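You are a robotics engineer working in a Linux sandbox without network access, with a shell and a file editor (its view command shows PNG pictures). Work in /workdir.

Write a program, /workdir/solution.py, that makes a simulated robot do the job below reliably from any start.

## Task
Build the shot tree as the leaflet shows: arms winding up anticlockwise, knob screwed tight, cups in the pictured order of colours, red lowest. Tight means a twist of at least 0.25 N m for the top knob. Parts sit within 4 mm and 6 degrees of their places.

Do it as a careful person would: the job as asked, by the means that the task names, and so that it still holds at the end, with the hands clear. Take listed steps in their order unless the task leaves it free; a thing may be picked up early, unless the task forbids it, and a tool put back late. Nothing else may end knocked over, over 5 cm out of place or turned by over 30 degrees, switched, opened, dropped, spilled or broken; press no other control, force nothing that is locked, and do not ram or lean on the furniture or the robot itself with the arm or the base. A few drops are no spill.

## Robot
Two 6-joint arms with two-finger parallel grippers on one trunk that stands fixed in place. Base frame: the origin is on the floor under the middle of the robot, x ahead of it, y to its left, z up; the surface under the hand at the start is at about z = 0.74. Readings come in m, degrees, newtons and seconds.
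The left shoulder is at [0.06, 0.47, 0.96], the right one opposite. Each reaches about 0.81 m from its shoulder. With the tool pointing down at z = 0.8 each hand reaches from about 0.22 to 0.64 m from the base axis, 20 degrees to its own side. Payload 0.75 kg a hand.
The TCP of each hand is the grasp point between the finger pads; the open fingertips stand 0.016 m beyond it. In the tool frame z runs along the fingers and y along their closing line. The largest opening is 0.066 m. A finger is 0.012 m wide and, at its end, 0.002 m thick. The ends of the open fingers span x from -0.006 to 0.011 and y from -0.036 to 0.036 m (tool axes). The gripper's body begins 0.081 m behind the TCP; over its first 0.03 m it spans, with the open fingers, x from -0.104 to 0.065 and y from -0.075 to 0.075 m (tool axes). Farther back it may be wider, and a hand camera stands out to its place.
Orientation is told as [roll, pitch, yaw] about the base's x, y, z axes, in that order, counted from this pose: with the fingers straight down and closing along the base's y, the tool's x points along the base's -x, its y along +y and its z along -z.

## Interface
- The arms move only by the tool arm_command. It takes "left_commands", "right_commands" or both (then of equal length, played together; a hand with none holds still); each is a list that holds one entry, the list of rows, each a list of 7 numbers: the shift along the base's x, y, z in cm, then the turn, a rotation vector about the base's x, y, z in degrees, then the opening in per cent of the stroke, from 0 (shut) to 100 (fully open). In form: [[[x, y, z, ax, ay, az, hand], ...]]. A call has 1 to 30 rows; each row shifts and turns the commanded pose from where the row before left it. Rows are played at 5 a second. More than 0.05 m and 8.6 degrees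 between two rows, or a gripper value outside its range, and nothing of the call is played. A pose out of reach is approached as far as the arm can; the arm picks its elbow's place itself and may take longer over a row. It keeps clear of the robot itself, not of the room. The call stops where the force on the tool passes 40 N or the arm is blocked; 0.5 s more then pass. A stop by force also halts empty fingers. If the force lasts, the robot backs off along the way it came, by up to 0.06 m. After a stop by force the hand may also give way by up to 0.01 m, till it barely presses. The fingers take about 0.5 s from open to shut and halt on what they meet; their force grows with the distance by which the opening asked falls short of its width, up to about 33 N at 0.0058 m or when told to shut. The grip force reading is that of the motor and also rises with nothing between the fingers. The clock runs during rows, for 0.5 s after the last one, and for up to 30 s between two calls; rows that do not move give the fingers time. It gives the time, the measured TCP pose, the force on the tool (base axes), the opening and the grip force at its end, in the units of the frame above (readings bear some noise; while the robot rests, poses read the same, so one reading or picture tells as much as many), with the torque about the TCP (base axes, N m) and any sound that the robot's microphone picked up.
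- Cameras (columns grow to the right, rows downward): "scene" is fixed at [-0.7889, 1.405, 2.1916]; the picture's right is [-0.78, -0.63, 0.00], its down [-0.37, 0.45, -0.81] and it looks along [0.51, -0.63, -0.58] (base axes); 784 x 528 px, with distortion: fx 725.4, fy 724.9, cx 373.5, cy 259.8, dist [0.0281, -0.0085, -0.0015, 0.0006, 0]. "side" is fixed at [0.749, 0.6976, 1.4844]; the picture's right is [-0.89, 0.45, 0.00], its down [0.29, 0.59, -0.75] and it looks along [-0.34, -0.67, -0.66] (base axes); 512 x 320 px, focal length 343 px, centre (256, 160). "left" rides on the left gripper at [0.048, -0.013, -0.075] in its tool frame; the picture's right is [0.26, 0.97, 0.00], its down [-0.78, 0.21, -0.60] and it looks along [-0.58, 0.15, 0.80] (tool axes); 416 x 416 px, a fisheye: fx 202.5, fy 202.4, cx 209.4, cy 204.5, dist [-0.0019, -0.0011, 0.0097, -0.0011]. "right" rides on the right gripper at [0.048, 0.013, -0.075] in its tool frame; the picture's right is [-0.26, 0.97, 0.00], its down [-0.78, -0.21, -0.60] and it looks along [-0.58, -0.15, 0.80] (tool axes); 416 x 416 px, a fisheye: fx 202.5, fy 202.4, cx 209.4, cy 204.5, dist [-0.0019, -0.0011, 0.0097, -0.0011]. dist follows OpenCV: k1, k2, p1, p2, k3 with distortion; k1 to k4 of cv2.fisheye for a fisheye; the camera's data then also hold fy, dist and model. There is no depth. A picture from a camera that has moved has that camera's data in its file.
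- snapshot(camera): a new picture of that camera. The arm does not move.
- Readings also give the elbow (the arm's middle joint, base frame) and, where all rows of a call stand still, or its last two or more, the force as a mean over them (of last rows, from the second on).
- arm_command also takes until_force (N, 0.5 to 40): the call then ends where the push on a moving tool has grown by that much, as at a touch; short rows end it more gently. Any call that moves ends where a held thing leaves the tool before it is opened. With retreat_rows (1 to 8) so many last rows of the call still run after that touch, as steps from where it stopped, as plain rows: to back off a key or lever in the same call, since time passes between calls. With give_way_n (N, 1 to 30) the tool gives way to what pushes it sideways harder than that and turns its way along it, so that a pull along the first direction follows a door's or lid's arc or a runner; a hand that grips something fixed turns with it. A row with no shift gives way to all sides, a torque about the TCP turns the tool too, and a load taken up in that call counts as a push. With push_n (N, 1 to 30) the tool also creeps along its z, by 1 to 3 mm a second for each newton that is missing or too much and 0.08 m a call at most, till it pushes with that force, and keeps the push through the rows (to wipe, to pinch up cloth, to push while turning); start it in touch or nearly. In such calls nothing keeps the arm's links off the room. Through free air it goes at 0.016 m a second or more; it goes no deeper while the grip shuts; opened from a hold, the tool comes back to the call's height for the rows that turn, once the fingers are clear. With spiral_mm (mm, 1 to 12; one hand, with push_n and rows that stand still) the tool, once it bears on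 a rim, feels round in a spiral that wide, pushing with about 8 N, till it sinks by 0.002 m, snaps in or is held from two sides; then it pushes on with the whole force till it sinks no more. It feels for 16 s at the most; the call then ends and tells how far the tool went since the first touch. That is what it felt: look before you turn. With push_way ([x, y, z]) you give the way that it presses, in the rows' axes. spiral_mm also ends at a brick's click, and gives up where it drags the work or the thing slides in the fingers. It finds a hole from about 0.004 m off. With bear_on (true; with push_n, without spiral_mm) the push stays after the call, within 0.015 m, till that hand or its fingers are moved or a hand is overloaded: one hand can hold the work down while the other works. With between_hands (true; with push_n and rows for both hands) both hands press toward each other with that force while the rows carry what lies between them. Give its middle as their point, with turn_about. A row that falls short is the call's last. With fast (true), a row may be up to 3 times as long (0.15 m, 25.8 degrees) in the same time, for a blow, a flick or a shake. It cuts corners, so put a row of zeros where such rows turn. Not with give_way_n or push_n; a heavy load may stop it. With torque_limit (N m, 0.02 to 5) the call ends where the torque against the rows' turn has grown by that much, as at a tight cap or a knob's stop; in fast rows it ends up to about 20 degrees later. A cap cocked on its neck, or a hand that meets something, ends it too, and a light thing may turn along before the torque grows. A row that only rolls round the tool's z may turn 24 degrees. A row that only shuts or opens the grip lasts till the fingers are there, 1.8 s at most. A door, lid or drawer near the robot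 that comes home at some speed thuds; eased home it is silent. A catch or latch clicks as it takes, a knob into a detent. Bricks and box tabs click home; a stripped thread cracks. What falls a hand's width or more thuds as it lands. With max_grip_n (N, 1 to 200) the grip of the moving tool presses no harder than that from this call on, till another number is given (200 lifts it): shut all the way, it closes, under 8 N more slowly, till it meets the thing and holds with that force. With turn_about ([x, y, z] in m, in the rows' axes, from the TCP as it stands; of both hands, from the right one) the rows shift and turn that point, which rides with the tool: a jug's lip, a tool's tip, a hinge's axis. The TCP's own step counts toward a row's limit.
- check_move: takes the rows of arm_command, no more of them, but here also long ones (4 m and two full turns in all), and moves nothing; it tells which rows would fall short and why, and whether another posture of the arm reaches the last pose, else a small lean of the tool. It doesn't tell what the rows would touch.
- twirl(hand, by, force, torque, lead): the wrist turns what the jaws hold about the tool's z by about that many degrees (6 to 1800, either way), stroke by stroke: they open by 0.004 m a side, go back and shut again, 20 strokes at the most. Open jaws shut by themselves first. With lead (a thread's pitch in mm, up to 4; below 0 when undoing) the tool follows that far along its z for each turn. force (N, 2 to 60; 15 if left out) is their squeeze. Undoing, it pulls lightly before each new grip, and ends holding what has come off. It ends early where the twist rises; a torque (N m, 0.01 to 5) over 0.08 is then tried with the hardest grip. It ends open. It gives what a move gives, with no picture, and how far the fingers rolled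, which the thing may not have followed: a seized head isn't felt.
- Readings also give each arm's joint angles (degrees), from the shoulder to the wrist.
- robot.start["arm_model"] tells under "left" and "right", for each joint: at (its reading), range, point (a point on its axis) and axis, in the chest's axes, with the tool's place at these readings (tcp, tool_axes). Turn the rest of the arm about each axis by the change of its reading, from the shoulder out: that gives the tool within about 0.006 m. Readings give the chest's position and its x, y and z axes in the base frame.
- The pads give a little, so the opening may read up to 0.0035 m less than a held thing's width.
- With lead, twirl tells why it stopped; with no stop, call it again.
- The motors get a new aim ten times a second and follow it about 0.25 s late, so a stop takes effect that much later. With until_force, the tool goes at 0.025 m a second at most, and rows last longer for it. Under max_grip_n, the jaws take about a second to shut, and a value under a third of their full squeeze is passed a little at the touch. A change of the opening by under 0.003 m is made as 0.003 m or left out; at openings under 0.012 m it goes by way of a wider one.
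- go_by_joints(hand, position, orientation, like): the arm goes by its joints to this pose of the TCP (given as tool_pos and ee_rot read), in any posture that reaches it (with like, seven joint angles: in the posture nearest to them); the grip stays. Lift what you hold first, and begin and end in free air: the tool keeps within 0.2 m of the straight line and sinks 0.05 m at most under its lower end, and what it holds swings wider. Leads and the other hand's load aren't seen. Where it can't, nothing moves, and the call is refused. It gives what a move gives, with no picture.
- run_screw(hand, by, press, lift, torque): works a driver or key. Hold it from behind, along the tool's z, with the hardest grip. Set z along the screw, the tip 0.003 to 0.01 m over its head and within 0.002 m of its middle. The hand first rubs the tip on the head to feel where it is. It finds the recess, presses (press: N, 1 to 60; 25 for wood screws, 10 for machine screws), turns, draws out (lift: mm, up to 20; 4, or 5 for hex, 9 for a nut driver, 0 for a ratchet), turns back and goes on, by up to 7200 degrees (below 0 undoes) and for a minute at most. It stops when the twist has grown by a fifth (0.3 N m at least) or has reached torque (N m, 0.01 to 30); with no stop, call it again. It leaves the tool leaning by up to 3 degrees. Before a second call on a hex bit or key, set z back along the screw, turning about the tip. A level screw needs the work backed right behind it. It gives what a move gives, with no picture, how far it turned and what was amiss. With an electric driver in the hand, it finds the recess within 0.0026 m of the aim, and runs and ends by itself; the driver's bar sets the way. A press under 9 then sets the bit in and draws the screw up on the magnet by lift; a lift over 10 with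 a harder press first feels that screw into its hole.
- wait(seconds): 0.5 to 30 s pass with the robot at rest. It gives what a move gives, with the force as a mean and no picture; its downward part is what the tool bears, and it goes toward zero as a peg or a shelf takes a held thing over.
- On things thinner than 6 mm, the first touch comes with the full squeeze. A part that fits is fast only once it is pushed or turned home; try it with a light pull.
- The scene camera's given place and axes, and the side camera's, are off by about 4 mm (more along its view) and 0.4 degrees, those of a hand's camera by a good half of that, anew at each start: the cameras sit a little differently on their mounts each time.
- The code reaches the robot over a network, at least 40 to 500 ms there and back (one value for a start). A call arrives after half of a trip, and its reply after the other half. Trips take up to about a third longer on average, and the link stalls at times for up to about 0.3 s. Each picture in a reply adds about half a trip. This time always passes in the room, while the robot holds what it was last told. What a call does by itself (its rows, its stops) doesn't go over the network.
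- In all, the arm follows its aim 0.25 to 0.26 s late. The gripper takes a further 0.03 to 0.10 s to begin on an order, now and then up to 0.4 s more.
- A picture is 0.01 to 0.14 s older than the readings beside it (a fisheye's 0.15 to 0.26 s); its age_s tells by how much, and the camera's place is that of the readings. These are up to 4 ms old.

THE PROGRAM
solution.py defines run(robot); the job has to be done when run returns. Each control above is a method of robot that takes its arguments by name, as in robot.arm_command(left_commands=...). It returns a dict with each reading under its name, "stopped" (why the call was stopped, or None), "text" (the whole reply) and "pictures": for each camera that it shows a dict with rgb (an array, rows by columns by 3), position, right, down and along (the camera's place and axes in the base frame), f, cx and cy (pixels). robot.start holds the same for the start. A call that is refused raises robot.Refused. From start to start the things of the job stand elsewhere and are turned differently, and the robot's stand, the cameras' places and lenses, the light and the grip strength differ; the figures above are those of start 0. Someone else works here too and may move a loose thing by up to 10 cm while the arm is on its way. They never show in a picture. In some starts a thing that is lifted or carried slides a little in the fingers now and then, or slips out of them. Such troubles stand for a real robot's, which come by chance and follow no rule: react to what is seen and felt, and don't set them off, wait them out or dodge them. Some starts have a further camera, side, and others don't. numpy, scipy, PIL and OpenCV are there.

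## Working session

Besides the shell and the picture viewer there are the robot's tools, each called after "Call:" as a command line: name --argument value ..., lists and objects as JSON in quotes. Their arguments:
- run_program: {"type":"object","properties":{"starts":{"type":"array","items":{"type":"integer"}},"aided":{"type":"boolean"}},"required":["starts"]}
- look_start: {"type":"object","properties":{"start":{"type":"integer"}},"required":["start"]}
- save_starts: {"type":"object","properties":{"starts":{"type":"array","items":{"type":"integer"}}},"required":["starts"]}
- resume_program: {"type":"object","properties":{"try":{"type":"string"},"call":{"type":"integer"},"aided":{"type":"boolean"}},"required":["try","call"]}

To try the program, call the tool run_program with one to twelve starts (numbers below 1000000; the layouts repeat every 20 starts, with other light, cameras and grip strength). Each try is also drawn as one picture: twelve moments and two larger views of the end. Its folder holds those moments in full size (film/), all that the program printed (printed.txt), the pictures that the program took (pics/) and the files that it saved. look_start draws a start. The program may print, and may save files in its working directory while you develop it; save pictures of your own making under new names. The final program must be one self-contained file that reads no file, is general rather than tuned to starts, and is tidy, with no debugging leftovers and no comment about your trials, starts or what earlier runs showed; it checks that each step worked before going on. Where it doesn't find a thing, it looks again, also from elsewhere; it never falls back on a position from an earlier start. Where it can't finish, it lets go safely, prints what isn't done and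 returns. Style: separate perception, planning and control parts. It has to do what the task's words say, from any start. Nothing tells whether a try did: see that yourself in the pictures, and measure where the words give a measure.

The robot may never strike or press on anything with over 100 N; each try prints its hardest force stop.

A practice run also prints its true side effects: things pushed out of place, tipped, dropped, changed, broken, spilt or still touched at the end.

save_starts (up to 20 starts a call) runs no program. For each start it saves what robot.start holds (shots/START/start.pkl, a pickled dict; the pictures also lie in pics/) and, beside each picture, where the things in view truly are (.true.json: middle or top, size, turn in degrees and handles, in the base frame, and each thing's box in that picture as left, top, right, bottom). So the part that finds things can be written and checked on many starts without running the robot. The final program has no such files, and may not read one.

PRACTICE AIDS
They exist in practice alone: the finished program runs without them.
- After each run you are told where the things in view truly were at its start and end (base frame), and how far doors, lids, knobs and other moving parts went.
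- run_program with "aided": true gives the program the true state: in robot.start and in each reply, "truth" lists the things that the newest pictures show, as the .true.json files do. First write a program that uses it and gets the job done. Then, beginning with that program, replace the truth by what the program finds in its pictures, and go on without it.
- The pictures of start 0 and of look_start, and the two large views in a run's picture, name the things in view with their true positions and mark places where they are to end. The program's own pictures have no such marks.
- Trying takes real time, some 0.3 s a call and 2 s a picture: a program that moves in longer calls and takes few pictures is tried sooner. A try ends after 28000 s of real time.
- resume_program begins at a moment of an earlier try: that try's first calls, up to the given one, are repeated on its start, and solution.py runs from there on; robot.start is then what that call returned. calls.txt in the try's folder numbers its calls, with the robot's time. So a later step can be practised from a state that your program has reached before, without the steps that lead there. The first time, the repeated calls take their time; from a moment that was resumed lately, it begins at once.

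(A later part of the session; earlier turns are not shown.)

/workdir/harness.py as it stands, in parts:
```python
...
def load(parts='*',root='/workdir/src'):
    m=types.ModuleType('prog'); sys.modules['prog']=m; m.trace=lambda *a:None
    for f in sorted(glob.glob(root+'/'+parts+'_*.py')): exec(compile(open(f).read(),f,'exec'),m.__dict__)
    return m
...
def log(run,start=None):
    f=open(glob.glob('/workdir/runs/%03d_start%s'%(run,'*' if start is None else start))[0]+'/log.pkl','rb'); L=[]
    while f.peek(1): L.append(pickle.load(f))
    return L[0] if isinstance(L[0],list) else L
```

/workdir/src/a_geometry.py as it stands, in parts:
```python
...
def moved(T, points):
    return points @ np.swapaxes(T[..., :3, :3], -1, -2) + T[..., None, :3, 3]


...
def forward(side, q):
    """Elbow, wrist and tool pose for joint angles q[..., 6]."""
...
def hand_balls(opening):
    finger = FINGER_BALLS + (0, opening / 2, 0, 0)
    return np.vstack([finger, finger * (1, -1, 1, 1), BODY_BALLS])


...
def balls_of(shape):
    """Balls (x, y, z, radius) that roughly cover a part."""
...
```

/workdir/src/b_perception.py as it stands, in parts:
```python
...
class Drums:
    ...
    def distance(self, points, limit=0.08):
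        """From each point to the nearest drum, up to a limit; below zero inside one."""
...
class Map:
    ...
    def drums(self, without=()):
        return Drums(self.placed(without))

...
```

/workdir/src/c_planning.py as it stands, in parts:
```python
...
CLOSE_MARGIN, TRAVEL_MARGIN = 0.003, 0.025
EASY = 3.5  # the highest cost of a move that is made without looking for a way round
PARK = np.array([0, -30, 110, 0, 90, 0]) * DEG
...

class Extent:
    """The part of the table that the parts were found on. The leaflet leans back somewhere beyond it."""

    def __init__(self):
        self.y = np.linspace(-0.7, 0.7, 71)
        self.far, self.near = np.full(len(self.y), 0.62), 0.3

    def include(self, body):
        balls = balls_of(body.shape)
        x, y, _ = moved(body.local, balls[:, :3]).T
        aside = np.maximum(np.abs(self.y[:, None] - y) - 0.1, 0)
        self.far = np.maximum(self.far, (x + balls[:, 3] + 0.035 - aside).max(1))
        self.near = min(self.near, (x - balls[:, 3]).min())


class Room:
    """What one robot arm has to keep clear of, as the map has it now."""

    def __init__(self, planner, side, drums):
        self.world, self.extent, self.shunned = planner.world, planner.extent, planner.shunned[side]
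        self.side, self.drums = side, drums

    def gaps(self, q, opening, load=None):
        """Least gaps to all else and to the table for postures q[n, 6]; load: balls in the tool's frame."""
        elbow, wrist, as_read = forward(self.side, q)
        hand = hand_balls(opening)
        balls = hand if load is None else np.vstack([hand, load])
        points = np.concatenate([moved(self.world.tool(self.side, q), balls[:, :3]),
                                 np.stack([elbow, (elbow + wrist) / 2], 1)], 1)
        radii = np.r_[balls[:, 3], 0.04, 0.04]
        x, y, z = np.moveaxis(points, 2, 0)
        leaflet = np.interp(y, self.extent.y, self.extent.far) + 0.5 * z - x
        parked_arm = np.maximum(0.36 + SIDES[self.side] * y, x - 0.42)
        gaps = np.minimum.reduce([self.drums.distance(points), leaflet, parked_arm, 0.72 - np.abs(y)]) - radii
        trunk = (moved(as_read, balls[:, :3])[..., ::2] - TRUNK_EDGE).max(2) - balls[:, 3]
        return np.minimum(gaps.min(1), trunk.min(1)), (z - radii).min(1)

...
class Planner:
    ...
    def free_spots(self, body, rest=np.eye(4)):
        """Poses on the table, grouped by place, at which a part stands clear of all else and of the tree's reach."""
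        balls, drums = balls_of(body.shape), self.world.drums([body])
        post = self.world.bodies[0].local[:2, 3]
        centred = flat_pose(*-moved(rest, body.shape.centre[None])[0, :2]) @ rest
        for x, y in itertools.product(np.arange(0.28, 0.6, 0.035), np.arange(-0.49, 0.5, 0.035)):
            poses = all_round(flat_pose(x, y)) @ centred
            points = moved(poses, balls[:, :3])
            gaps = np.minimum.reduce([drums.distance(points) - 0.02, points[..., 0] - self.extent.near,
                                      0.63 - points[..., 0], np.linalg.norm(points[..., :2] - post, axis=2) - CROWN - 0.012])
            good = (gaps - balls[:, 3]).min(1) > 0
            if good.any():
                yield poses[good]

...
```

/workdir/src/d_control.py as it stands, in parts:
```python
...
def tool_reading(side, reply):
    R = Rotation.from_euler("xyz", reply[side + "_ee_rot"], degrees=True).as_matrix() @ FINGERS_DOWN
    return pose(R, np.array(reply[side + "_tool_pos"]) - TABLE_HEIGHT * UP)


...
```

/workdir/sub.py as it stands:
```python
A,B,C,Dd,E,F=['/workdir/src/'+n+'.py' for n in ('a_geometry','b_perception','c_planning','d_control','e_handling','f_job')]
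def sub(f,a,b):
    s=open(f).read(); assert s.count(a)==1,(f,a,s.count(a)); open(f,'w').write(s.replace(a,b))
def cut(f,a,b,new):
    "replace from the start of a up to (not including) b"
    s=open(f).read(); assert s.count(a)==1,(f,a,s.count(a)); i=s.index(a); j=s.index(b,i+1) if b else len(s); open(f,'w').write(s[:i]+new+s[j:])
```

View /workdir/v/a.png

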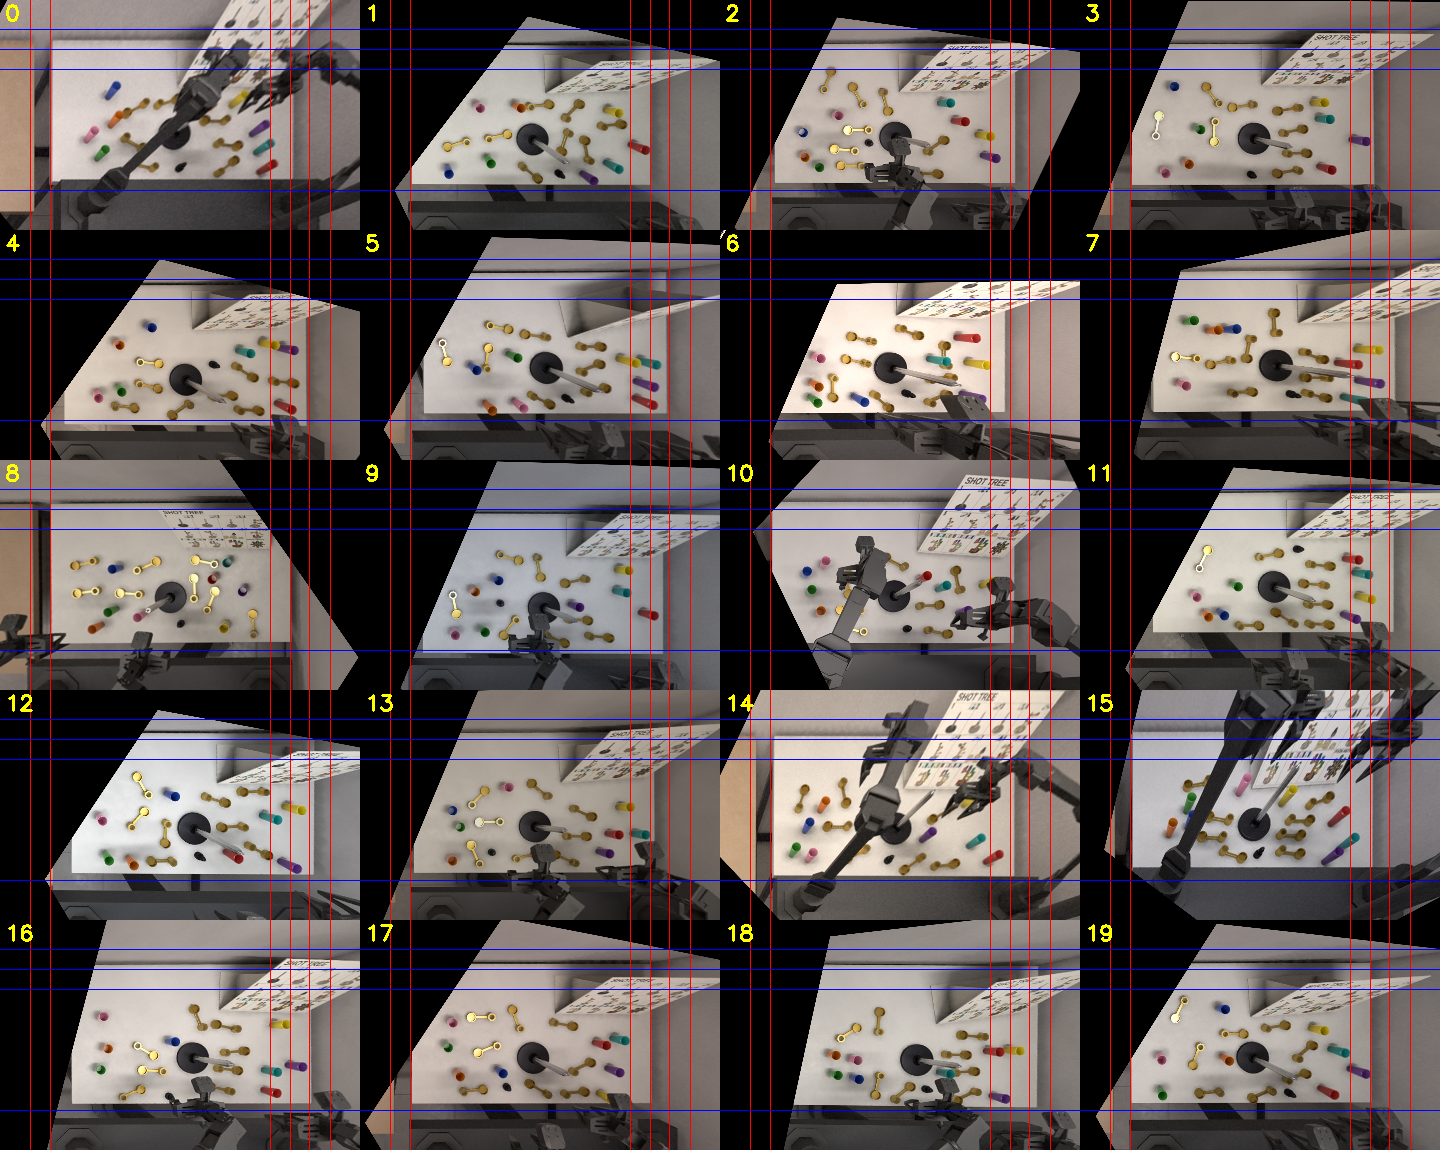

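```bash
cd /workdir; cat > p1.py <<'E'
from sub import *
cut(C,'class Extent:','class Room:','''class Extent:
    """The part of the table that the parts were found on. The leaflet leans back somewhere beyond it."""

    def __init__(self):
        self.y = np.linspace(-0.7, 0.7, 71)
        self.far, self.near = np.full(len(self.y), 0.62), 0.3
        self.right, self.left = -0.4, 0.4

    def include(self, body):
        balls = balls_of(body.shape)
        x, y, _ = moved(body.local, balls[:, :3]).T
        aside = np.maximum(np.abs(self.y[:, None] - y) - 0.1, 0)
        self.far = np.maximum(self.far, (x + balls[:, 3] + 0.035 - aside).max(1))
        self.near = min(self.near, (x - balls[:, 3]).min())
        self.right, self.left = min(self.right, (y - balls[:, 3]).min()), max(self.left, (y + balls[:, 3]).max())

    def inside(self, points):
        """How far points lie inside the part of the table that is fit for putting things down."""
        x, y = points[..., 0], points[..., 1]
        return np.minimum.reduce([x - self.near, 0.63 - x, y - self.right, self.left - y])

    def off_walls(self, y):
        """Distance to walls that may stand close beside the arms or the outermost parts."""
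        return np.minimum(y - min(self.right - 0.08, -SIDE_ROOM), max(self.left + 0.08, SIDE_ROOM) - y)


''')
sub(C,'''EASY = 3.5''','''SIDE_ROOM = 0.635  # how far to either side the arms go, unless parts lie farther out
EASY = 3.5''')
sub(C,'''leaflet, parked_arm, 0.72 - np.abs(y)]) - radii''','''leaflet, parked_arm, self.extent.off_walls(y)]) - radii''')
sub(C,'''            gaps = np.minimum.reduce([drums.distance(points) - 0.02, points[..., 0] - self.extent.near,
                                      0.63 - points[..., 0], np.linalg.norm(points[..., :2] - post, axis=2) - CROWN - 0.012])''','''            gaps = np.minimum.reduce([drums.distance(points) - 0.02, self.extent.inside(points),
                                      np.linalg.norm(points[..., :2] - post, axis=2) - CROWN - 0.012])''')
E
python3 p1.py; cat > w3.py <<'E'
import harness,numpy as np,json,glob
P=harness.load(); D=P.DEG
qs=np.vstack([P.PARK,P.SURVEY,P.PARK])
for a,b in zip(qs,qs[1:]):
    q=np.linspace(a,b,30); e,w,T=P.forward('right',q); B=P.hand_balls(0.066); p=P.moved(T,B[:,:3])
    print((b/D).round(), 'min y %.3f'%(p[...,1]-B[:,3]).min(),'min z %.3f'%(p[...,2]-B[:,3]).min(),'max x %.3f'%(p[...,0]+B[:,3]).max())
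for s in range(20):
    t=json.load(open(glob.glob('shots/%d/pics/*scene.true.json'%s)[0]))['things']
    c=np.array([x['centre'] for x in t if 'leaf' not in x['name'] and x['centre'][2]<0.8 and abs(x['centre'][1])<0.7]); post=[x['centre'] for x in t if 'post' in x['name'] or 'base' in x['name']]
    print(s,len(c),c[:,1].min(),c[:,1].max(),c[:,0].min(),c[:,0].max(),post)
E
python3 w3.py; cat k1.py
```

```text
[ 11.  43.  36.  54. 102. 143.] min y -0.549 min z 0.305 max x 0.640
[  2.  36.  52.  57. 116.  25.] min y -0.492 min z 0.298 max x 0.647
[-15. -18. 129.  60.  74.  -3.] min y -0.574 min z 0.268 max x 0.647
[  15.    7.   81.   12.   93. -145.] min y -0.573 min z 0.268 max x 0.501
[  72.   40.   45.  -48.   76. -162.] min y -0.426 min z 0.277 max x 0.516
[  51.  -13.  129.  -92.   33. -117.] min y -0.342 min z 0.273 max x 0.474
[ 58.  32.  54. -36.  92. -65.] min y -0.342 min z 0.273 max x 0.495
[ 56.  36.  49. -54. 117. -27.] min y -0.203 min z 0.280 max x 0.476
[  0. -30. 110.   0.  90.   0.] min y -0.549 min z 0.311 max x 0.509
0 16 -0.439 0.42 0.278 0.651 []
1 16 -0.508 0.413 0.292 0.633 []
2 16 -0.448 0.456 0.284 0.749 []
3 16 -0.498 0.466 0.301 0.715 []
4 16 -0.539 0.379 0.265 0.677 []
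5 16 -0.516 0.439 0.289 0.664 []
6 16 -0.407 0.388 0.297 0.643 []
7 16 -0.52 0.363 0.306 0.683 []
8 16 -0.419 0.416 0.327 0.64 []
9 16 -0.548 0.385 0.26 0.662 []
10 16 -0.447 0.423 0.288 0.633 []
11 16 -0.527 0.286 0.323 0.671 []
12 16 -0.562 0.354 0.302 0.677 []
13 16 -0.499 0.407 0.307 0.655 []
14 16 -0.467 0.5 0.285 0.637 []
15 16 -0.441 0.41 0.285 0.664 []
16 16 -0.59 0.36 0.291 0.667 []
17 16 -0.413 0.42 0.287 0.668 []
18 16 -0.551 0.311 0.29 0.653 []
19 16 -0.5 0.451 0.282 0.709 []
import harness,sys,numpy as np
P=harness.load(); D=P.DEG
np.set_printoptions(precision=2,suppress=True,linewidth=200,sign=' ',floatmode='fixed')
def jac(side,q):
    T=P.forward(side,q+1e-6*np.eye(7,6))[2]; J=np.zeros((6,6))
    for k in range(6):
        J[:3,k]=(T[k,:3,3]-T[6,:3,3])/1e-6; R=T[k,:3,:3]@T[6,:3,:3].T; J[3:,k]=np.array([R[2,1],R[0,2],R[1,0]])/1e-6
    return J
if __name__=='__main__':
  L=harness.log(int(sys.argv[1]),sys.argv[2]); last=None
  for i in range(int(sys.argv[3]),int(sys.argv[4])+1):
    n,k,r=L[i]
    if n!='arm_command': continue
    h='left' if 'left_commands' in k else 'right'; T=P.tool_reading(h,r); q=P.inverse(h,T); w=np.r_[r[h+'_ft_force'],r[h+'_ft_torque']]
    rows=np.array(k[h+'_commands'][0])
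    print(i,'n%2d'%len(rows),'turn %5.1f'%rows[:,5].sum(),'q',(q/D).round().astype(int),'F',w[:3].round().astype(int),'Tz %.2f'%w[5],'tau',jac(h,q).T@w,'w %.1f'%(r[h+'_grip_width']*1000),'g %.0f'%r[h+'_gripper_force'])
```

```bash
cd /workdir; for s in 101 103 105 109 111 115 117; do echo "== $s"; grep -E "^c[0-9]+ (===== knob|knob on|arc|reach knob|twists|TROUBLE)" runs/027_start$s/out.txt | cut -c1-200 | head -24; done
```

```text
== 101
c218 TROUBLE the right arm was stopped: stopped in row 22 (right hand): the arm was blocked; the commanded pose is now the measured one
c255 ===== knob on the stud
c255 reach knob right tilt 24 below az 120 cost 0.2
c277 knob on? 0.212 [ -0.48   0.26 214.14]
c297 knob on? 0.2112 [  0.26  -0.42 216.72]
c313 knob on? 0.211 [  0.19  -0.05 215.08]
c323 knob on? 0.2105 [  0.36   0.12 212.87]
c325 TROUBLE the knob's thread does not take
c336 ===== knob on the stud
c336 reach knob left tilt 32 below az 105 cost 0.7
c364 knob on? 0.2096 [  1.18   0.52 209.75]
c368 ===== knob tight
c368 arc 100.0 [np.float64(0.3), np.float64(0.5), np.float64(0.8), np.float64(0.9)]
c368 reach knob right tilt 36 below az 15 cost 0.9
c535 twists [0.14 0.19 0.18 0.44 0.39 0.31 0.1  0.22 0.   0.05 0.34 0.15 0.13 0.08 0.25 0.11 0.14] 106.0
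c561 twists [0.38 0.04 0.18 0.09 0.29 0.15 0.26 0.16 0.   0.33 0.31 0.25 0.28 0.21 0.11 0.16 0.1  0.23] 104.0
c584 twists [0.23 0.34 0.35 0.31 0.13 0.21 0.12 0.15 0.15 0.21 0.02 0.1  0.32 0.14 0.16 0.17 0.18] 101.0
c602 twists [0.06 0.38 0.05 0.16 0.06 0.45 0.13 0.09 0.17 0.12 0.18 0.18 0.15 0.24] 102.0
c621 twists [ 0.02  0.11  0.13 -0.17  0.1   0.1   0.09 -0.13  0.2   0.21  0.25  0.23  0.04 -0.12  0.17] 100.0
c660 twists [ 0.12  0.3   0.33  0.3   0.23  0.22 -0.02 -0.03  0.39  0.33  0.25  0.28  0.14 -0.12  0.21  0.25  0.25  0.14 -0.1   0.26] 100.0
c687 twists [-0.18  0.11  0.31  0.23  0.2  -0.05  0.09  0.08  0.04 -0.04  0.36  0.25  0.33  0.09  0.09  0.08  0.2 ] 106.0
c706 TROUBLE the right arm was stopped: stopped in row 5 (right hand): the held thing left the tool; the commanded pose is now the measured one
c708 ===== knob tight
c708 arc 100.0 [np.float64(1.4), np.float64(1.7), np.float64(2.0), np.float64(2.0)]
== 103
c301 ===== knob on the stud
c301 reach knob left tilt 28 below az -90 cost 1.2
c326 knob on? 0.2109 [ -0.06  -0.08 212.41]
c346 knob on? 0.211 [ -0.27  -0.5  212.93]
c362 knob on? 0.2107 [  0.06   0.09 211.1 ]
c366 ===== knob tight
c366 arc 100.0 [np.float64(0.2), np.float64(0.3), np.float64(0.4), np.float64(0.9)]
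c366 reach knob left tilt 36 below az -90 cost 0.9
c537 twists [-0.09  0.27  0.21  0.07  0.15  0.13  0.12  0.04 -0.08  0.2   0.27  0.15  0.24  0.18 -0.16  0.09] 103.0
c570 twists [ 0.34  0.05  0.07  0.19 -0.19  0.18  0.22  0.1  -0.03  0.39  0.37  0.08  0.25  0.   -0.05  0.33] 103.0
c602 twists [0.34 0.36 0.25 0.07 0.09 0.16 0.2  0.27 0.14 0.1  0.05 0.1  0.22 0.12 0.14 0.08 0.42] 106.0
c625 twists [ 0.16  0.36  0.31  0.12  0.12  0.05  0.12  0.01 -0.07  0.22  0.16  0.09  0.15  0.04  0.3 ] 105.0
c649 twists [-0.05  0.31  0.23  0.24  0.    0.09 -0.07  0.23  0.07  0.02  0.06  0.19  0.08 -0.05  0.09  0.27] 108.0
c671 twists [ 0.05  0.37  0.23  0.23  0.15  0.06  0.11  0.22  0.16  0.01 -0.01  0.2   0.32  0.25  0.26 -0.03 -0.04  0.21] 104.0
c707 twists [-0.01  0.21  0.18  0.19  0.12  0.08  0.35  0.12  0.04  0.06  0.07  0.25  0.24  0.15  0.12] 100.0
c711 TROUBLE the knob is not down and tight
c712 ===== knob tight
c712 arc 100.0 [np.float64(1.2), np.float64(1.3), np.float64(1.4), np.float64(1.8)]
c712 reach knob right tilt 36 below az 15 cost 1.8
c744 twists [ 0.32  0.35  0.15 -0.04  0.12  0.13  0.15  0.11  0.    0.28  0.22 -0.04  0.09  0.05  0.4 ] 100.0
c771 twists [ 0.34  0.23  0.02  0.    0.16  0.23  0.32  0.09  0.12  0.25  0.34  0.15 -0.02  0.15  0.1   0.43  0.18] 101.0
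c793 twists [ 0.21  0.08  0.12  0.06  0.42  0.4   0.3   0.27  0.04 -0.02  0.24  0.24  0.29  0.02  0.05  0.03  0.12  0.21] 104.0
c818 twists [0.41 0.35 0.35 0.28 0.13 0.1  0.43 0.11 0.16 0.11 0.03 0.42 0.14 0.1  0.02 0.18 0.11] 106.0
c839 twists [ 0.02  0.38  0.33  0.14  0.17  0.05  0.14  0.12 -0.03 -0.02  0.2   0.31  0.11  0.13  0.35] 100.0
== 105
c340 ===== knob on the stud
c340 reach knob right tilt 16 below az -45 cost 0.0
c364 knob on? 0.2149 [  0.05  -0.43 218.96]
c384 knob on? 0.2109 [ -0.24  -0.22 212.34]
c404 knob on? 0.2103 [ -0.2   -0.59 214.04]
c418 knob on? 0.2091 [  0.99   0.28 208.96]
c422 ===== knob tight
c422 arc 100.0 [np.float64(0.0), np.float64(0.0), np.float64(0.0), np.float64(0.1)]
c422 reach knob right tilt 20 below az -75 cost 0.1
c458 twists [ 0.01  0.    0.1  -0.04  0.01  0.08  0.06  0.06  0.09 -0.03  0.08 -0.06  0.06] 104.0
c505 twists [-0.04  0.11 -0.05  0.04  0.04 -0.03  0.05  0.02  0.07 -0.02  0.   -0.02  0.04] 104.0
c604 twists [-0.04 -0.04  0.05 -0.12 -0.05 -0.01  0.03  0.02  0.07  0.01  0.    0.04  0.  ] 104.0
c647 twists [0.36 0.42 0.33 0.48 0.39] 20.0
== 109
c167 TROUBLE the arm slipped out of the left hand
c300 ===== knob on the stud
c300 reach knob left tilt 32 below az 15 cost 0.5
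c322 knob on? 0.2089 [  0.83   0.06 208.93]
c325 ===== knob tight
c325 arc 100.0 [np.float64(0.1), np.float64(0.1), np.float64(0.1), np.float64(0.1)]
c325 reach knob right tilt 16 below az 30 cost 0.1
c483 twists [0.1  0.17 0.04 0.18 0.16 0.18 0.23 0.34 0.25 0.32 0.32 0.4  0.45 0.5 ] 77.0
== 111
c272 ===== knob on the stud
c272 reach knob right tilt 40 below az 45 cost 1.6
c293 knob on? 0.2118 [  0.21  -0.97 213.82]
c305 knob on? 0.2089 [  0.25   0.22 209.  ]
c309 ===== knob tight
c309 arc 100.0 [np.float64(0.1), np.float64(0.1), np.float64(0.1), np.float64(0.2)]
c309 reach knob right tilt 24 below az -45 cost 0.2
c445 twists [ 0.23 -0.09  0.36  0.53  0.58] 25.0
== 115
c291 ===== knob on the stud
c291 reach knob right tilt 24 below az 0 cost 0.1
c313 knob on? 0.2148 [  0.32  -0.51 218.82]
c333 knob on? 0.2105 [  0.38  -1.77 221.9 ]
c345 knob on? 0.2112 [  0.57   0.55 213.06]
c365 knob on? 0.2093 [  1.1   -0.01 209.34]
c369 ===== knob tight
c369 arc 100.0 [np.float64(0.2), np.float64(0.3), np.float64(0.3), np.float64(0.8)]
c369 reach knob right tilt 36 below az -75 cost 0.8
c557 twists [0.03 0.08 0.24 0.03 0.26 0.3  0.34 0.12 0.41 0.19 0.23 0.09 0.15 0.21 0.2  0.24 0.33 0.1  0.17] 102.0
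c585 twists [ 0.04 -0.12  0.04  0.35  0.28  0.2   0.    0.12  0.39  0.32  0.36  0.2   0.15  0.05  0.28  0.24  0.31  0.28  0.15  0.15] 105.0
c606 twists [ 0.13  0.03  0.15  0.04  0.26 -0.03 -0.17  0.26  0.19  0.14  0.05  0.26  0.32  0.36  0.3   0.19  0.07] 106.0
c626 twists [ 0.36  0.22  0.1   0.12  0.09  0.04  0.11 -0.07  0.13  0.17  0.13  0.    0.14 -0.02] 102.0
c657 twists [ 0.3   0.34  0.14 -0.09  0.12  0.28  0.24  0.19  0.03  0.14  0.19  0.2   0.05  0.16  0.13  0.03] 103.0
c680 twists [ 0.23  0.31  0.18 -0.13  0.26  0.23  0.13  0.27  0.    0.14  0.1   0.25  0.23  0.08 -0.08  0.33  0.43  0.42  0.16] 102.0
c701 twists [ 0.07  0.25 -0.05  0.08  0.37  0.09  0.08 -0.08  0.32  0.22  0.39  0.16  0.23 -0.04  0.04  0.3   0.37] 101.0
c721 twists [ 0.44  0.12  0.15  0.08  0.23  0.14  0.24  0.21  0.15  0.18  0.19  0.17 -0.02  0.29  0.12  0.06] 103.0
c742 twists [ 0.21  0.26  0.12 -0.08  0.08  0.17  0.17  0.12 -0.07  0.11  0.25  0.11 -0.13  0.36  0.29] 100.0
c752 TROUBLE the knob is not down and tight
c753 ===== knob tight
c753 arc 100.0 [np.float64(1.2), np.float64(1.2), np.float64(1.6), np.float64(2.2)]
c753 reach knob left tilt 40 below az 180 cost 2.2
c787 twists [ 0.24 -0.11  0.3   0.14  0.13  0.15  0.2   0.12  0.32  0.23  0.01  0.08  0.19  0.33  0.11  0.07 -0.02] 106.0
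c819 twists [ 0.21  0.21  0.13  0.22  0.43  0.11  0.16 -0.02  0.34  0.35  0.18  0.13  0.05  0.42  0.22  0.23  0.05 -0.07 -0.12] 107.0
== 117
c277 ===== knob on the stud
c277 reach knob right tilt 24 below az 60 cost 0.3
c297 knob on? 0.2109 [  0.64   0.08 216.98]
c309 knob on? 0.2111 [  0.11   0.24 212.42]
c321 knob on? 0.2109 [ -0.4    0.52 212.46]
c331 knob on? 0.2112 [  0.    -0.21 215.05]
c333 TROUBLE the knob's thread does not take
c344 ===== knob on the stud
c344 reach knob left tilt 32 below az 45 cost 0.8
c370 knob on? 0.2146 [ -0.37  -0.03 218.48]
c378 knob on? 0.2107 [ -0.52   0.14 211.23]
c382 ===== knob tight
c382 arc 100.0 [np.float64(0.3), np.float64(0.5), np.float64(0.9), np.float64(0.9)]
c382 reach knob right tilt 36 below az 15 cost 0.9
c548 twists [0.29 0.15 0.12 0.58 0.49] 30.0
```

```bash
cd /workdir; cat > k8.py <<'E'
import harness,sys,numpy as np,re
P=harness.load(); D=P.DEG
for s,a,b in ((109,325,490),(111,309,450),(117,382,552),(105,422,650),(101,368,562),(103,366,572),(115,369,587)):
    L=harness.log(27,s); txt=open('runs/027_start%d/out.txt'%s).read()
    z={int(m[1]):float(m[2]) for m in re.finditer(r'^c(\d+) knob at ([\d.]+)',txt,re.M)}
    print('==',s); line=''
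    for i in range(a,b):
        n,k,r=L[i]
        if n=='arm_command':
            h='left' if 'left_commands' in k else 'right'; T=P.tool_reading(h,r); rows=np.array(k[h+'_commands'][0]); t=np.array(r[h+'_ft_torque'])
            if rows[-1,6]==0:
                if abs(rows[:,5].sum())<1: g=r[h+'_gripper_force']; line+=' g%.0f w%.1f t%.0f [%.2f]'%(g,r[h+'_grip_width']*1000,np.arccos(-T[2,2])/D,-t@T[:3,2])
                else: line+=' %s%.2f'%('!' if r['stopped'] else '',-t@T[:3,2])
        if i in z:
            if z[i]<204.0: print('%.1f'%z[i],line)
            line=''
    print(line)
E
python3 k8.py
```

```text
== 109
203.9  g33 w36.0 t18 [-0.05] 0.05
203.6  g34 w35.0 t18 [0.04] 0.06
203.2  g33 w35.8 t18 [-0.02] 0.00
202.8  g32 w36.0 t18 [-0.06] 0.08
202.5  g33 w35.3 t18 [-0.04] 0.03
202.2  g34 w35.8 t18 [-0.07] 0.09
202.2  g33 w36.0 t18 [-0.01] !-0.24
202.1  g33 w36.0 t18 [-0.04] 0.16 0.21 -0.02 0.13 0.27 0.28 0.32 0.33 0.32 0.39 0.37 0.42 0.45 0.51

== 111
203.6  g28 w35.8 t25 [-0.04] -0.04
203.3  g28 w36.0 t26 [0.01] 0.10
203.0  g28 w35.0 t26 [0.00] 0.03
202.4  g28 w35.8 t26 [-0.15] -0.01
202.0  g28 w36.0 t25 [-0.08] 0.07
201.6  g28 w35.4 t26 [0.01] !-0.07
201.3  g28 w36.2 t26 [0.08] 0.12 0.02 0.39 0.51 0.51

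== 117
203.7  g33 w35.8 t36 [-0.00] -0.04
203.2  g33 w34.9 t37 [-0.00] 0.08
202.7  g33 w35.8 t37 [-0.08] 0.10
202.2  g34 w35.8 t37 [-0.01] 0.01
202.2  g33 w35.2 t36 [-0.06] -0.02
202.1  g33 w35.8 t36 [-0.06] -0.05
201.6  g32 w35.8 t37 [0.03] -0.03
201.5  g33 w35.5 t36 [-0.07] 0.06
201.4  g33 w35.8 t37 [-0.07] !-0.27
201.3  g33 w35.8 t37 [-0.03] 0.15 0.06 0.26 0.45 0.42

== 105
203.8  g28 w35.7 t23 [-0.00] 0.10
203.4  g29 w36.0 t23 [0.01] 0.08
203.1  g30 w35.4 t23 [-0.00] 0.03
202.9  g29 w35.7 t23 [-0.05] !-0.19
202.6  g29 w36.0 t23 [0.00] 0.04 -0.03 0.05 -0.04 0.01 0.02 0.09 0.05 0.10 0.09 0.13 0.16 0.08
202.2  g29 w35.5 t24 [0.05] 0.15
201.7  g29 w35.6 t23 [0.00] 0.01
201.4  g29 w36.0 t24 [-0.04] 0.10
201.3  g29 w36.0 t23 [-0.03] !-0.27
 g29 w35.2 t24 [0.04] 0.34 0.49 0.44 0.41 0.35
== 101
204.0  g21 w35.8 t37 [-0.05] -0.04
203.5  g21 w36.2 t37 [-0.06] -0.09
203.0  g21 w35.2 t38 [0.01] -0.04
202.6  g21 w35.8 t37 [0.01] -0.06
202.0  g20 w36.2 t37 [-0.01] -0.01
201.8  g20 w35.7 t37 [-0.04] 0.02
201.8  g21 w35.5 t38 [0.01] !-0.05
201.6  g21 w35.5 t38 [-0.04] -0.04 0.22 0.15 0.35 0.39 0.31 0.28 0.14 0.10 0.14 0.27 0.27 0.10 0.05 0.27 0.31 0.22
 g22 w35.4 t38 [-0.09] 0.32 0.19 0.15 0.05 0.24 0.29 0.17 0.11 0.10 0.16 0.31 0.35 0.23 0.23 0.24 0.15 0.25 0.27
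== 103
204.0  g21 w35.1 t38 [-0.00] -0.13
203.6  g21 w36.3 t38 [0.00] -0.06
203.2  g21 w35.9 t38 [-0.04] -0.00
202.7  g22 w35.1 t39 [0.04] 0.02
202.3  g21 w36.3 t39 [-0.01] 0.01
202.1  g21 w35.9 t38 [0.07] !0.04
201.9  g21 w35.1 t39 [0.01] 0.03 0.14 0.11 0.15 0.21 0.33 0.17 0.09 0.04 0.30 0.31 0.30 0.17 0.09 0.05 0.24
201.9  g21 w35.9 t39 [0.05] !-0.01
 g21 w35.9 t39 [0.03] 0.26 0.25 0.20 0.06 0.01 0.32 0.17 0.18 0.08 0.24 0.31 0.28 0.15 0.09 0.08 0.37
== 115
203.9  g21 w35.5 t37 [0.08] -0.00
203.5  g21 w36.0 t38 [-0.00] 0.08
202.9  g21 w36.0 t37 [0.00] -0.02
202.4  g21 w35.2 t38 [0.01] 0.01
202.0  g21 w36.0 t37 [-0.07] 0.17
201.8  g21 w36.0 t37 [-0.01] !-0.04
201.7  g21 w35.9 t38 [-0.00] 0.10 0.13 0.14 0.14 0.07 0.19 0.21 0.25 0.29 0.28 0.25 0.14 0.09 0.10 0.25 0.30 0.27 0.21 0.09
 g21 w35.9 t38 [0.05] 0.06 -0.00 0.26 0.23 0.15 0.09 0.11 0.01 0.31 0.26 0.28 0.23 0.16 0.08 0.15 0.31 0.28 0.34 0.18 0.17
```

```bash
cd /workdir; awk '/^c687/,/^c790/' runs/027_start101/out.txt | cut -c1-220 | head -70; grep -n "knob at" runs/027_start101/out.txt | tail -14 | cut -c1-100
```

```text
c687 twists [-0.18  0.11  0.31  0.23  0.2  -0.05  0.09  0.08  0.04 -0.04  0.36  0.25  0.33  0.09  0.09  0.08  0.2 ] 106.0
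   path c689 r at [473.71 -17.05 222.85] err [-0.04 -0.92 -0.25] [-0.08  0.02 -0.16] F [-2.8 -1.8 -0.5] T [ 0.05 -0.03 -0.01] w 53.6
   look c690 arm:0.57/0.55/1 n 11
   align [0.75 0.71 0.22]
c690 knob at 201.5206 tree [472.7 -11.6] 89.6676
   path c692 r at [473.87 -17.29 222.78] err [ 0.71 -0.85 -0.41] [ 0.01 -0.08  0.24] F [ 0.  -1.1 -1.1] T [ 0.05 -0.15 -0.08] w 35.5
   path c693 r at [473.1  -18.77 222.92] err [ 0.47 -2.31 -0.24] [-0.27 -0.82  1.42] F [-0.2 -3.5  4.7] T [-0.2   0.08  0.41] w 35.2
   path c694 r at [472.52 -19.74 222.94] err [ 0.09 -3.29 -0.22] [-0.5  -0.86  1.31] F [-5.5 -6.3  1. ] T [-0.06 -0.18  0.24] w 35.5
   path c695 r at [471.64 -18.85 223.05] err [-0.59 -2.42 -0.1 ] [-0.59 -0.59  1.24] F [-1.5 -5.2  4.2] T [-0.16  0.11  0.43] w 35.7
   path c696 r at [470.26 -18.03 222.96] err [-1.78 -1.64 -0.18] [-0.54 -0.34  1.06] F [-8.7 -8.8 -0.1] T [-0.05 -0.12  0.07] w 35.7
   path c697 r at [465.67 -13.72 222.99] err [-5.85  2.55 -0.13] [-0.25 -0.18  1.4 ] F [-7.2 -5.3 -0.2] T [-0.13 -0.1   0.06] w 35.8
   path c698 r at [461.86 -10.52 223.02] err [-9.16  5.54 -0.07] [-0.11  0.14  1.62] F [-6.2 -1.1  3.6] T [-0.1   0.27  0.28] w 35.4
   path c699 r at [460.66 -10.32 222.96] err [-10.18   5.65  -0.13] [-0.16  0.54  1.16] F [-12.4  -7.    2.7] T [0.15 0.1  0.17] w 34.9
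   path c700 r at [456.8   -6.64 222.89] err [-13.6    9.03  -0.18] [-0.23  0.28  1.84] F [-7.5  0.8  0.8] T [-0.15  0.2   0.22] w 34.7
   path c701 r at [456.43  -4.94 223.06] err [-13.82  10.61  -0.  ] [0.08 0.35 1.72] F [-10.6  -0.6  -0.1] T [-0.1  -0.16  0.15] w 34.7
   path c702 r at [453.2   -3.82 222.95] err [-16.67  11.36  -0.09] [0.2  0.83 1.65] F [-8.6  1.3 -0.3] T [-0.22  0.12  0.02] w 33.9
   path c703 r at [454.41  -2.19 224.82] err [-15.13  12.57   1.79] [0.58 0.72 1.62] F [-8.6  2.1  1.7] T [-0.01  0.3   0.11] w 31.8
   path c704 r at [450.35   1.22 224.26] err [-18.93  15.51   1.26] [0.52 0.66 2.22] F [-12.1   0.4   0.7] T [ 0.02 -0.03  0.09] w 31.0
   path c705 r at [450.72   2.03 225.86] err [-18.36  15.83   2.87] [1.13 0.9  1.71] F [-9.7  2.8  2.5] T [0.17 0.1  0.04] w 27.1
c706 TROUBLE the right arm was stopped: stopped in row 5 (right hand): the held thing left the tool; the commanded pose is now the measured one
Setback: the right arm was stopped: stopped in row 5 (right hand): the held thing left the tool; the commanded pose is now the measured one
   path c708 r at [461.04  -4.17 285.81] err [-1.27  6.62 16.62] [ 1.94 -1.34  0.45] F [1.6 2.3 1.2] T [-0.08  0.1  -0.05] w 51.7
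c708 ===== knob tight
c708 arc 100.0 [np.float64(1.4), np.float64(1.7), np.float64(2.0), np.float64(2.0)]
c708 reach knob right tilt 36 below az 0 cost 2.0
   travel c709 r [-0.11  0.33 -1.83  0.79  1.85  0.32]
   look c710 arm:0.55/0.33/0 arm:0.47/0.22/3 arm:0.21/0.21/0 arm:0.49/0.14/1 arm:0.70/0.30/5 arm:0.60/0.21/6 kno:0.67/0.12/7 ora:0.34/0.58/0 n 9 LOST knob
c710 TROUBLE the knob is not where it was
Setback: the knob is not where it was
   path c711 r at [471.81 -12.87 299.82] err [0.67 2.04 3.81] [0.14 0.25 0.2 ] F [ 1.2  0.9 -0.2] T [-0.05  0.03  0.05] w 51.7
c711 search knob
   travel c713 r [ 0.09 -0.42  0.24 -0.31  0.12  0.12]
   look c714 arm:0.82/0.60/16 arm:0.84/0.23/0 arm:0.75/0.29/0 arm:0.73/0.27/0 arm:0.57/0.29/0 arm:0.47/0.32/0 arm:0.27/0.00/0 tre:0.29/0.12/0 red:0.56/0.50/0 n 12 LOST knob
   travel c715 r [-0.02 -0.15  0.25  0.15 -0.17 -0.02]
   look c716 arm:0.45/0.35/1 arm:0.78/0.16/2 arm:0.75/0.11/0 arm:0.71/0.32/0 arm:0.54/0.26/0 tre:0.35/0.24/0 n 10 LOST knob
   again knob [((np.float64(0.19938351809978486), np.float64(0.0), 0), array([0.49, 0.07, 0.  ])), ((np.float64(0.19545914083719254), np.float64(0.0), 0), array([ 0.74, -0.44,  0.  ])), ((np.float64(0.3401891051067246), 
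   travel c717 r [ 0.14  0.07 -0.07  0.12 -0.2   0.01]
   look c718 arm:0.73/0.58/1 arm:0.82/0.38/1 arm:0.84/0.41/0 arm:0.80/0.16/0 arm:0.69/0.15/0 arm:0.47/0.40/0 arm:0.41/0.47/1 arm:0.45/0.15/0 tre:0.31/0.28/0 n 12 LOST knob
   again knob [((np.float64(0.19272509813308716), np.float64(0.0), 0), array([0.49, 0.07, 0.  ])), ((np.float64(0.17392878085374833), np.float64(0.0), 0), array([0.39, 0.01, 0.  ])), ((np.float64(0.07791893184185028), np
   travel c720 r [ 0.17  0.22 -0.49 -0.14  0.44  0.18]
   look c721 arm:0.81/0.50/9 arm:0.82/0.39/0 arm:0.80/0.24/0 arm:0.77/0.19/0 arm:0.53/0.44/0 arm:0.46/0.38/0 tre:0.39/0.51/0 n 11 LOST knob
   again knob [((np.float64(0.16678587943315507), np.float64(0.0), 0), array([0.39, 0.01, 0.  ])), ((np.float64(0.061329327523708344), np.float64(0.0), 1), array([0.4 , 0.01, 0.02]))]
   travel c722 r [ 0.06 -0.07  0.15  0.12 -0.11  0.22]
   look c723 arm:0.73/0.32/0 arm:0.62/0.12/1 arm:0.32/0.13/0 arm:0.72/0.17/1 arm:0.70/0.20/0 arm:0.22/0.31/0 arm:0.51/0.29/2 tre:0.26/0.32/0 n 14 LOST knob
   again knob [((np.float64(0.20006294399499894), np.float64(0.0), 0), array([0.23, 0.22, 0.  ])), ((np.float64(0.17288625836372376), np.float64(0.0), 0), array([0.23, 0.15, 0.  ])), ((np.float64(0.7085710152983665), np.
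   travel c724 r [ 0.15  0.05 -0.38  0.19  0.24  0.05]
   look c725 arm:0.81/0.40/1 arm:0.76/0.15/0 arm:0.53/0.13/0 arm:0.50/0.29/1 arm:0.52/0.35/0 arm:0.64/0.37/0 arm:0.47/0.29/0 tre:0.16/0.28/0 n 12 LOST knob
   again knob [((np.float64(0.21881379038095475), np.float64(0.0), 0), array([0.24, 0.22, 0.  ])), ((np.float64(0.16794604659080506), np.float64(0.0), 0), array([0.41, 0.06, 0.  ])), ((np.float64(0.4250791628773396), np.
   travel c726 r [-0.1  -0.22  0.4   0.01 -0.21 -0.22]
   look c727 arm:0.36/0.10/1 arm:0.47/0.28/0 arm:0.68/0.12/0 arm:0.69/0.18/1 arm:0.46/0.23/3 arm:0.40/0.50/11 arm:0.62/0.23/0 arm:0.34/0.36/1 tre:0.25/0.17/0 n 13 LOST knob
   again knob [((np.float64(0.20420358180999756), np.float64(0.0), 0), array([0.23, 0.08, 0.  ])), ((np.float64(0.1955975279211998), np.float64(0.0), 0), array([0.39, 0.04, 0.  ])), ((np.float64(0.5055890679359436), np.f
   travel c728 r [ 0.04 -0.29  0.76  0.06 -0.41  0.23]
   look c729 arm:0.52/0.12/0 arm:0.61/0.36/1 arm:0.61/0.12/2 n 8 LOST knob
   again knob [((np.float64(0.2072356626391411), np.float64(0.0), 0), array([0.55, 0.16, 0.  ])), ((np.float64(0.2042276993393898), np.float64(0.0), 0), array([0.23, 0.08, 0.  ])), ((np.float64(0.5056131780147552), np.fl
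   travel c730 r [ 0.02  0.28 -0.31 -0.02 -0.07  0.12]
   travel c732 l [ 0.02 -0.53  0.25  0.12 -0.09  0.44]
   look c733 arm:0.64/0.30/0 arm:0.39/0.14/0 arm:0.57/0.24/0 arm:0.48/0.18/0 arm:0.61/0.29/0 arm:0.76/0.20/0 arm:0.67/0.36/0 ora:1.00/0.93/15 tre:0.31/0.43/0 n 12 LOST knob
   again knob [((np.float64(0.23500414788722992), np.float64(0.0), 0), array([0.39, 0.04, 0.  ])), ((np.float64(0.22992991507053376), np.float64(0.0), 0), array([0.51, 0.15, 0.  ])), ((np.float64(0.15064607560634613), np
c733 ===== knob on the stud
c733 relay inf inf
c733 TROUBLE no way to take the knob to its place
Setback: no way to take the knob to its place
c733 ===== knob on the stud
c733 relay inf inf
c733 TROUBLE no way to take the knob to its place
Setback: no way to take the knob to its place
c733 ===== knob on the stud
c733 relay inf inf
c733 TROUBLE no way to take the knob to its place
Setback: no way to take the knob to its place
596:c482 knob at 203.5357 tree [471.8  -11.41] 89.3754
604:c489 knob at 203.0413 tree [471.79 -11.37] 89.3479
609:c494 knob at 202.6307 tree [471.86 -11.49] 89.3382
617:c501 knob at 202.0037 tree [472.26 -11.45] 89.4054
622:c506 knob at 201.7732 tree [472.37 -11.65] 89.4128
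636:c517 knob at 201.775 tree [472.68 -11.25] 89.6686
664:c542 knob at 201.6197 tree [472.66 -11.29] 89.5564
690:c566 knob at 201.4234 tree [472.81 -11.42] 89.4507
712:c587 knob at 201.4343 tree [472.66 -11.51] 89.3276
731:c605 knob at 201.4279 tree [472.55 -11.59] 89.1959
757:c628 knob at 201.6324 tree [472.67 -11.58] 89.2749
771:c639 knob at 201.6885 tree [472.81 -11.37] 89.5617
805:c669 knob at 201.7549 tree [472.77 -11.41] 89.7209
827:c690 knob at 201.5206 tree [472.7 -11.6] 89.6676
```

```bash
cd /workdir; awk '/^c255 =====/,/^c325/' runs/027_start101/out.txt | cut -c1-220 | tail -62
```

```text
   path c281 r at [472.73 -10.64 233.24] err [-0.12 -0.09 -5.38] [-0.13  0.14 -0.31] F [6.1 5.2 0.2] T [-0.08  0.07  0.  ] w 35.7
   look c282 tre:0.27/0.98/1 arm:0.36/0.54/1 kno*:0.74/0.85/0 n 12
   align [0.11 4.88 0.37]
   path c283 r at [473.79 -11.37 246.79] err [ 0.99 -0.79  8.24] [ 0.34 -0.38  0.21] F [-5.6 -6.  -3.4] T [ 0.09 -0.05 -0.02] w 35.7
   look c284 tre:0.26/1.00/2 arm:0.40/0.58/4 kno*:0.74/0.79/0 n 11
   align [1.35 7.   0.51]
   path c285 r at [472.8  -10.97 235.58] err [-0.06 -0.47 -2.95] [ 0.05  0.19 -0.02] F [4.9 5.4 0.6] T [-0.1   0.06  0.  ] w 35.7
   look c286 tre:0.27/1.00/1 arm:0.37/0.53/1 kno*:0.74/0.81/0 n 12
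   align [0.52 2.1  0.1 ]
   path c287 r at [472.59 -10.99 236.19] err [-0.24 -0.53 -2.29] [-0.15 -0.09  0.03] F [ 1.1  0.7 -4.4] T [ 0.07 -0.07  0.01] w 35.7
   look c288 tre:0.27/1.00/0 arm:0.38/0.53/1 kno*:0.75/0.84/0 n 11
   align [0.59 2.22 0.25]
   path c289 r at [472.29 -11.09 238.71] err [-0.53 -0.64  0.26] [ 0.03  0.32 -0.15] F [-0.2  0.8 -0.5] T [-0.03  0.07  0.06] w 35.7
   look c290 tre:0.29/1.00/0 arm:0.38/0.54/0 kno*:0.75/0.78/0 n 12
   align [1.13 0.28 0.36]
   path c291 r at [472.99  -9.55 239.4 ] err [0.18 0.84 0.95] [ 0.09 -0.17  0.06] F [3.1 1.9 0.8] T [-0.08  0.03 -0.01] w 35.7
   look c292 tre:0.28/0.98/0 kno*:0.75/0.75/0 n 12
   align [0.92 0.85 0.2 ]
   path c293 r at [473.26  -9.91 232.87] err [0.43 0.44 3.15] [ 0.07 -0.22  0.08] F [3.6 1.6 6.6] T [-0.13  0.05  0.01] w 35.5
   path c294 r at [474.18 -11.35 233.11] err [ 0.87 -0.28  3.39] [ 0.21  0.06 -0.06] F [-3.  -3.3 -1.3] T [-0.02 -0.03  0.  ] w 35.5
   look c295 tre:0.32/1.00/2 arm:0.37/0.57/1 kno*:0.75/0.86/1 n 12
   path c296 r at [474.31 -10.24 238.35] err [0.56 0.66 1.62] [ 0.13 -0.22  0.15] F [4.  4.7 1.4] T [-0.08  0.05 -0.02] w 35.5
   look c297 tre:0.33/0.98/1 arm:0.44/0.55/1 kno*:0.74/0.81/0 n 12
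c297 knob on? 0.2112 [  0.26  -0.42 216.72]
   path c298 r at [474.41  -9.82 246.29] err [0.22 0.75 2.09] [ 0.24 -0.12  0.26] F [ 0.7 -0.3 -0.1] T [-0.06  0.01 -0.01] w 35.5
   path c299 r at [473.64  -9.3  234.32] err [ 0.64  0.51 -4.15] [-0.35  0.21  0.19] F [2.6 3.  0. ] T [ 0.   -0.04 -0.01] w 35.5
   look c300 tre:0.28/1.00/0 arm:0.39/0.55/1 kno*:0.74/0.87/0 n 11
   align [0.06 3.52 0.36]
   path c301 r at [473.47 -10.03 234.01] err [ 0.42 -0.37 -4.42] [-0.3  -0.06 -0.3 ] F [6.5 5.5 1.9] T [-0.06  0.1   0.05] w 35.5
   look c302 tre:0.28/1.00/0 kno*:0.74/0.90/0 n 11
   align [0.75 3.78 0.41]
   path c303 r at [473.12 -10.37 236.48] err [ 0.04 -0.75 -1.91] [-0.14  0.17  0.15] F [-2.6 -2.6 -3.7] T [ 0.09 -0.04 -0.03] w 35.5
   look c304 tre:0.27/1.00/0 arm:0.37/0.57/1 kno*:0.74/0.85/0 n 11
   align [0.84 2.25 0.27]
   path c305 r at [472.69  -9.02 248.54] err [-0.42  0.57 10.18] [ 0.34 -0.4   0.22] F [-5.7 -5.1 -3.5] T [ 0.06 -0.07 -0.02] w 35.5
   look c306 tre:0.28/1.00/2 kno*:0.74/0.82/0 n 12
   align [0.41 8.52 0.42]
   path c307 r at [473.26  -9.89 236.56] err [ 0.17 -0.33 -1.78] [-0.16 -0.   -0.16] F [ 1.4  0.3 -0.2] T [-0.01 -0.04 -0.04] w 35.5
   look c308 tre:0.28/0.98/1 kno*:0.74/0.87/0 n 12
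   align [0.39 0.81 0.18]
   path c309 r at [473.16  -9.73 232.67] err [ 0.06 -0.2   4.07] [ 0.46 -0.32 -0.25] F [1.3 1.3 3.9] T [ 0.08 -0.07  0.02] w 35.4
   path c310 r at [474.76 -10.88 232.4 ] err [ 0.6  -0.13  3.8 ] [ 0.25 -0.38 -0.24] F [0.9 1.9 7. ] T [-0.12  0.09 -0.02] w 35.4
   look c311 tre:0.31/1.00/2 arm:0.35/0.57/1 kno*:0.74/0.90/1 n 12
   path c312 r at [474.11 -10.7  236.4 ] err [-0.28 -0.04  0.04] [-0.04  0.16 -0.09] F [-1.2 -3.2 -1.8] T [ 0.13 -0.04  0.01] w 35.4
   look c313 tre:0.33/0.98/2 arm:0.42/0.55/0 kno*:0.74/0.87/0 n 12
c313 knob on? 0.211 [  0.19  -0.05 215.08]
   path c314 r at [475.   -10.26 244.57] err [0.5  0.22 2.09] [ 0.03 -0.08 -0.22] F [1.3 2.4 0.4] T [-0.03  0.04 -0.01] w 35.2
   path c315 r at [472.49  -8.92 237.52] err [-0.7   0.29 -0.89] [-0.37  0.18  0.07] F [-3.5 -3.6 -3.3] T [ 0.09 -0.07  0.02] w 35.2
   look c316 tre:0.29/1.00/0 kno*:0.74/0.86/0 n 12
   align [0.94 0.84 0.2 ]
   path c317 r at [473.27  -9.4  236.62] err [ 0.06 -0.3  -1.77] [ 0.19  0.2  -0.17] F [ 1.8  1.8 -0.3] T [ 0.   -0.01  0.  ] w 35.2
   look c318 tre:0.28/0.98/0 kno*:0.74/0.88/0 n 12
   align [0.39 1.49 0.28]
   path c319 r at [472.57  -9.51 235.94] err [-0.66 -0.44  8.28] [ 0.41 -0.66 -0.  ] F [-5.6 -5.6 -3. ] T [ 0.1  -0.03  0.01] w 35.2
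   path c320 r at [474.79 -10.14 232.36] err [0.21 0.45 4.7 ] [-0.01 -0.52  0.1 ] F [0.7 0.9 8.3] T [-0.18  0.11 -0.01] w 35.2
   look c321 tre:0.31/0.98/1 arm:0.33/0.55/0 kno*:0.74/0.93/1 n 12
   path c322 r at [474.2  -10.51 234.22] err [-0.52 -0.06 -1.74] [-0.28 -0.06  0.17] F [-2.1 -1.8 -2.8] T [ 0.07 -0.09  0.02] w 35.2
   look c323 tre:0.32/0.98/1 arm:0.39/0.47/0 kno*:0.74/0.91/0 n 12
c323 knob on? 0.2105 [  0.36   0.12 212.87]
   path c324 r at [473.97 -10.25 237.64] err [-0.6  -0.24 -2.69] [-0.29  0.02  0.18] F [-0.6 -0.5 -1. ] T [-0.01  0.06  0.02] w 35.2
   path c325 r at [473.21 -10.38 266.88] err [-0.76 -0.13  9.24] [ 0.5  -0.54 -0.14] F [1.4 1.8 0.8] T [-0.07  0.1   0.01] w 35.2
c325 TROUBLE the knob's thread does not take
```

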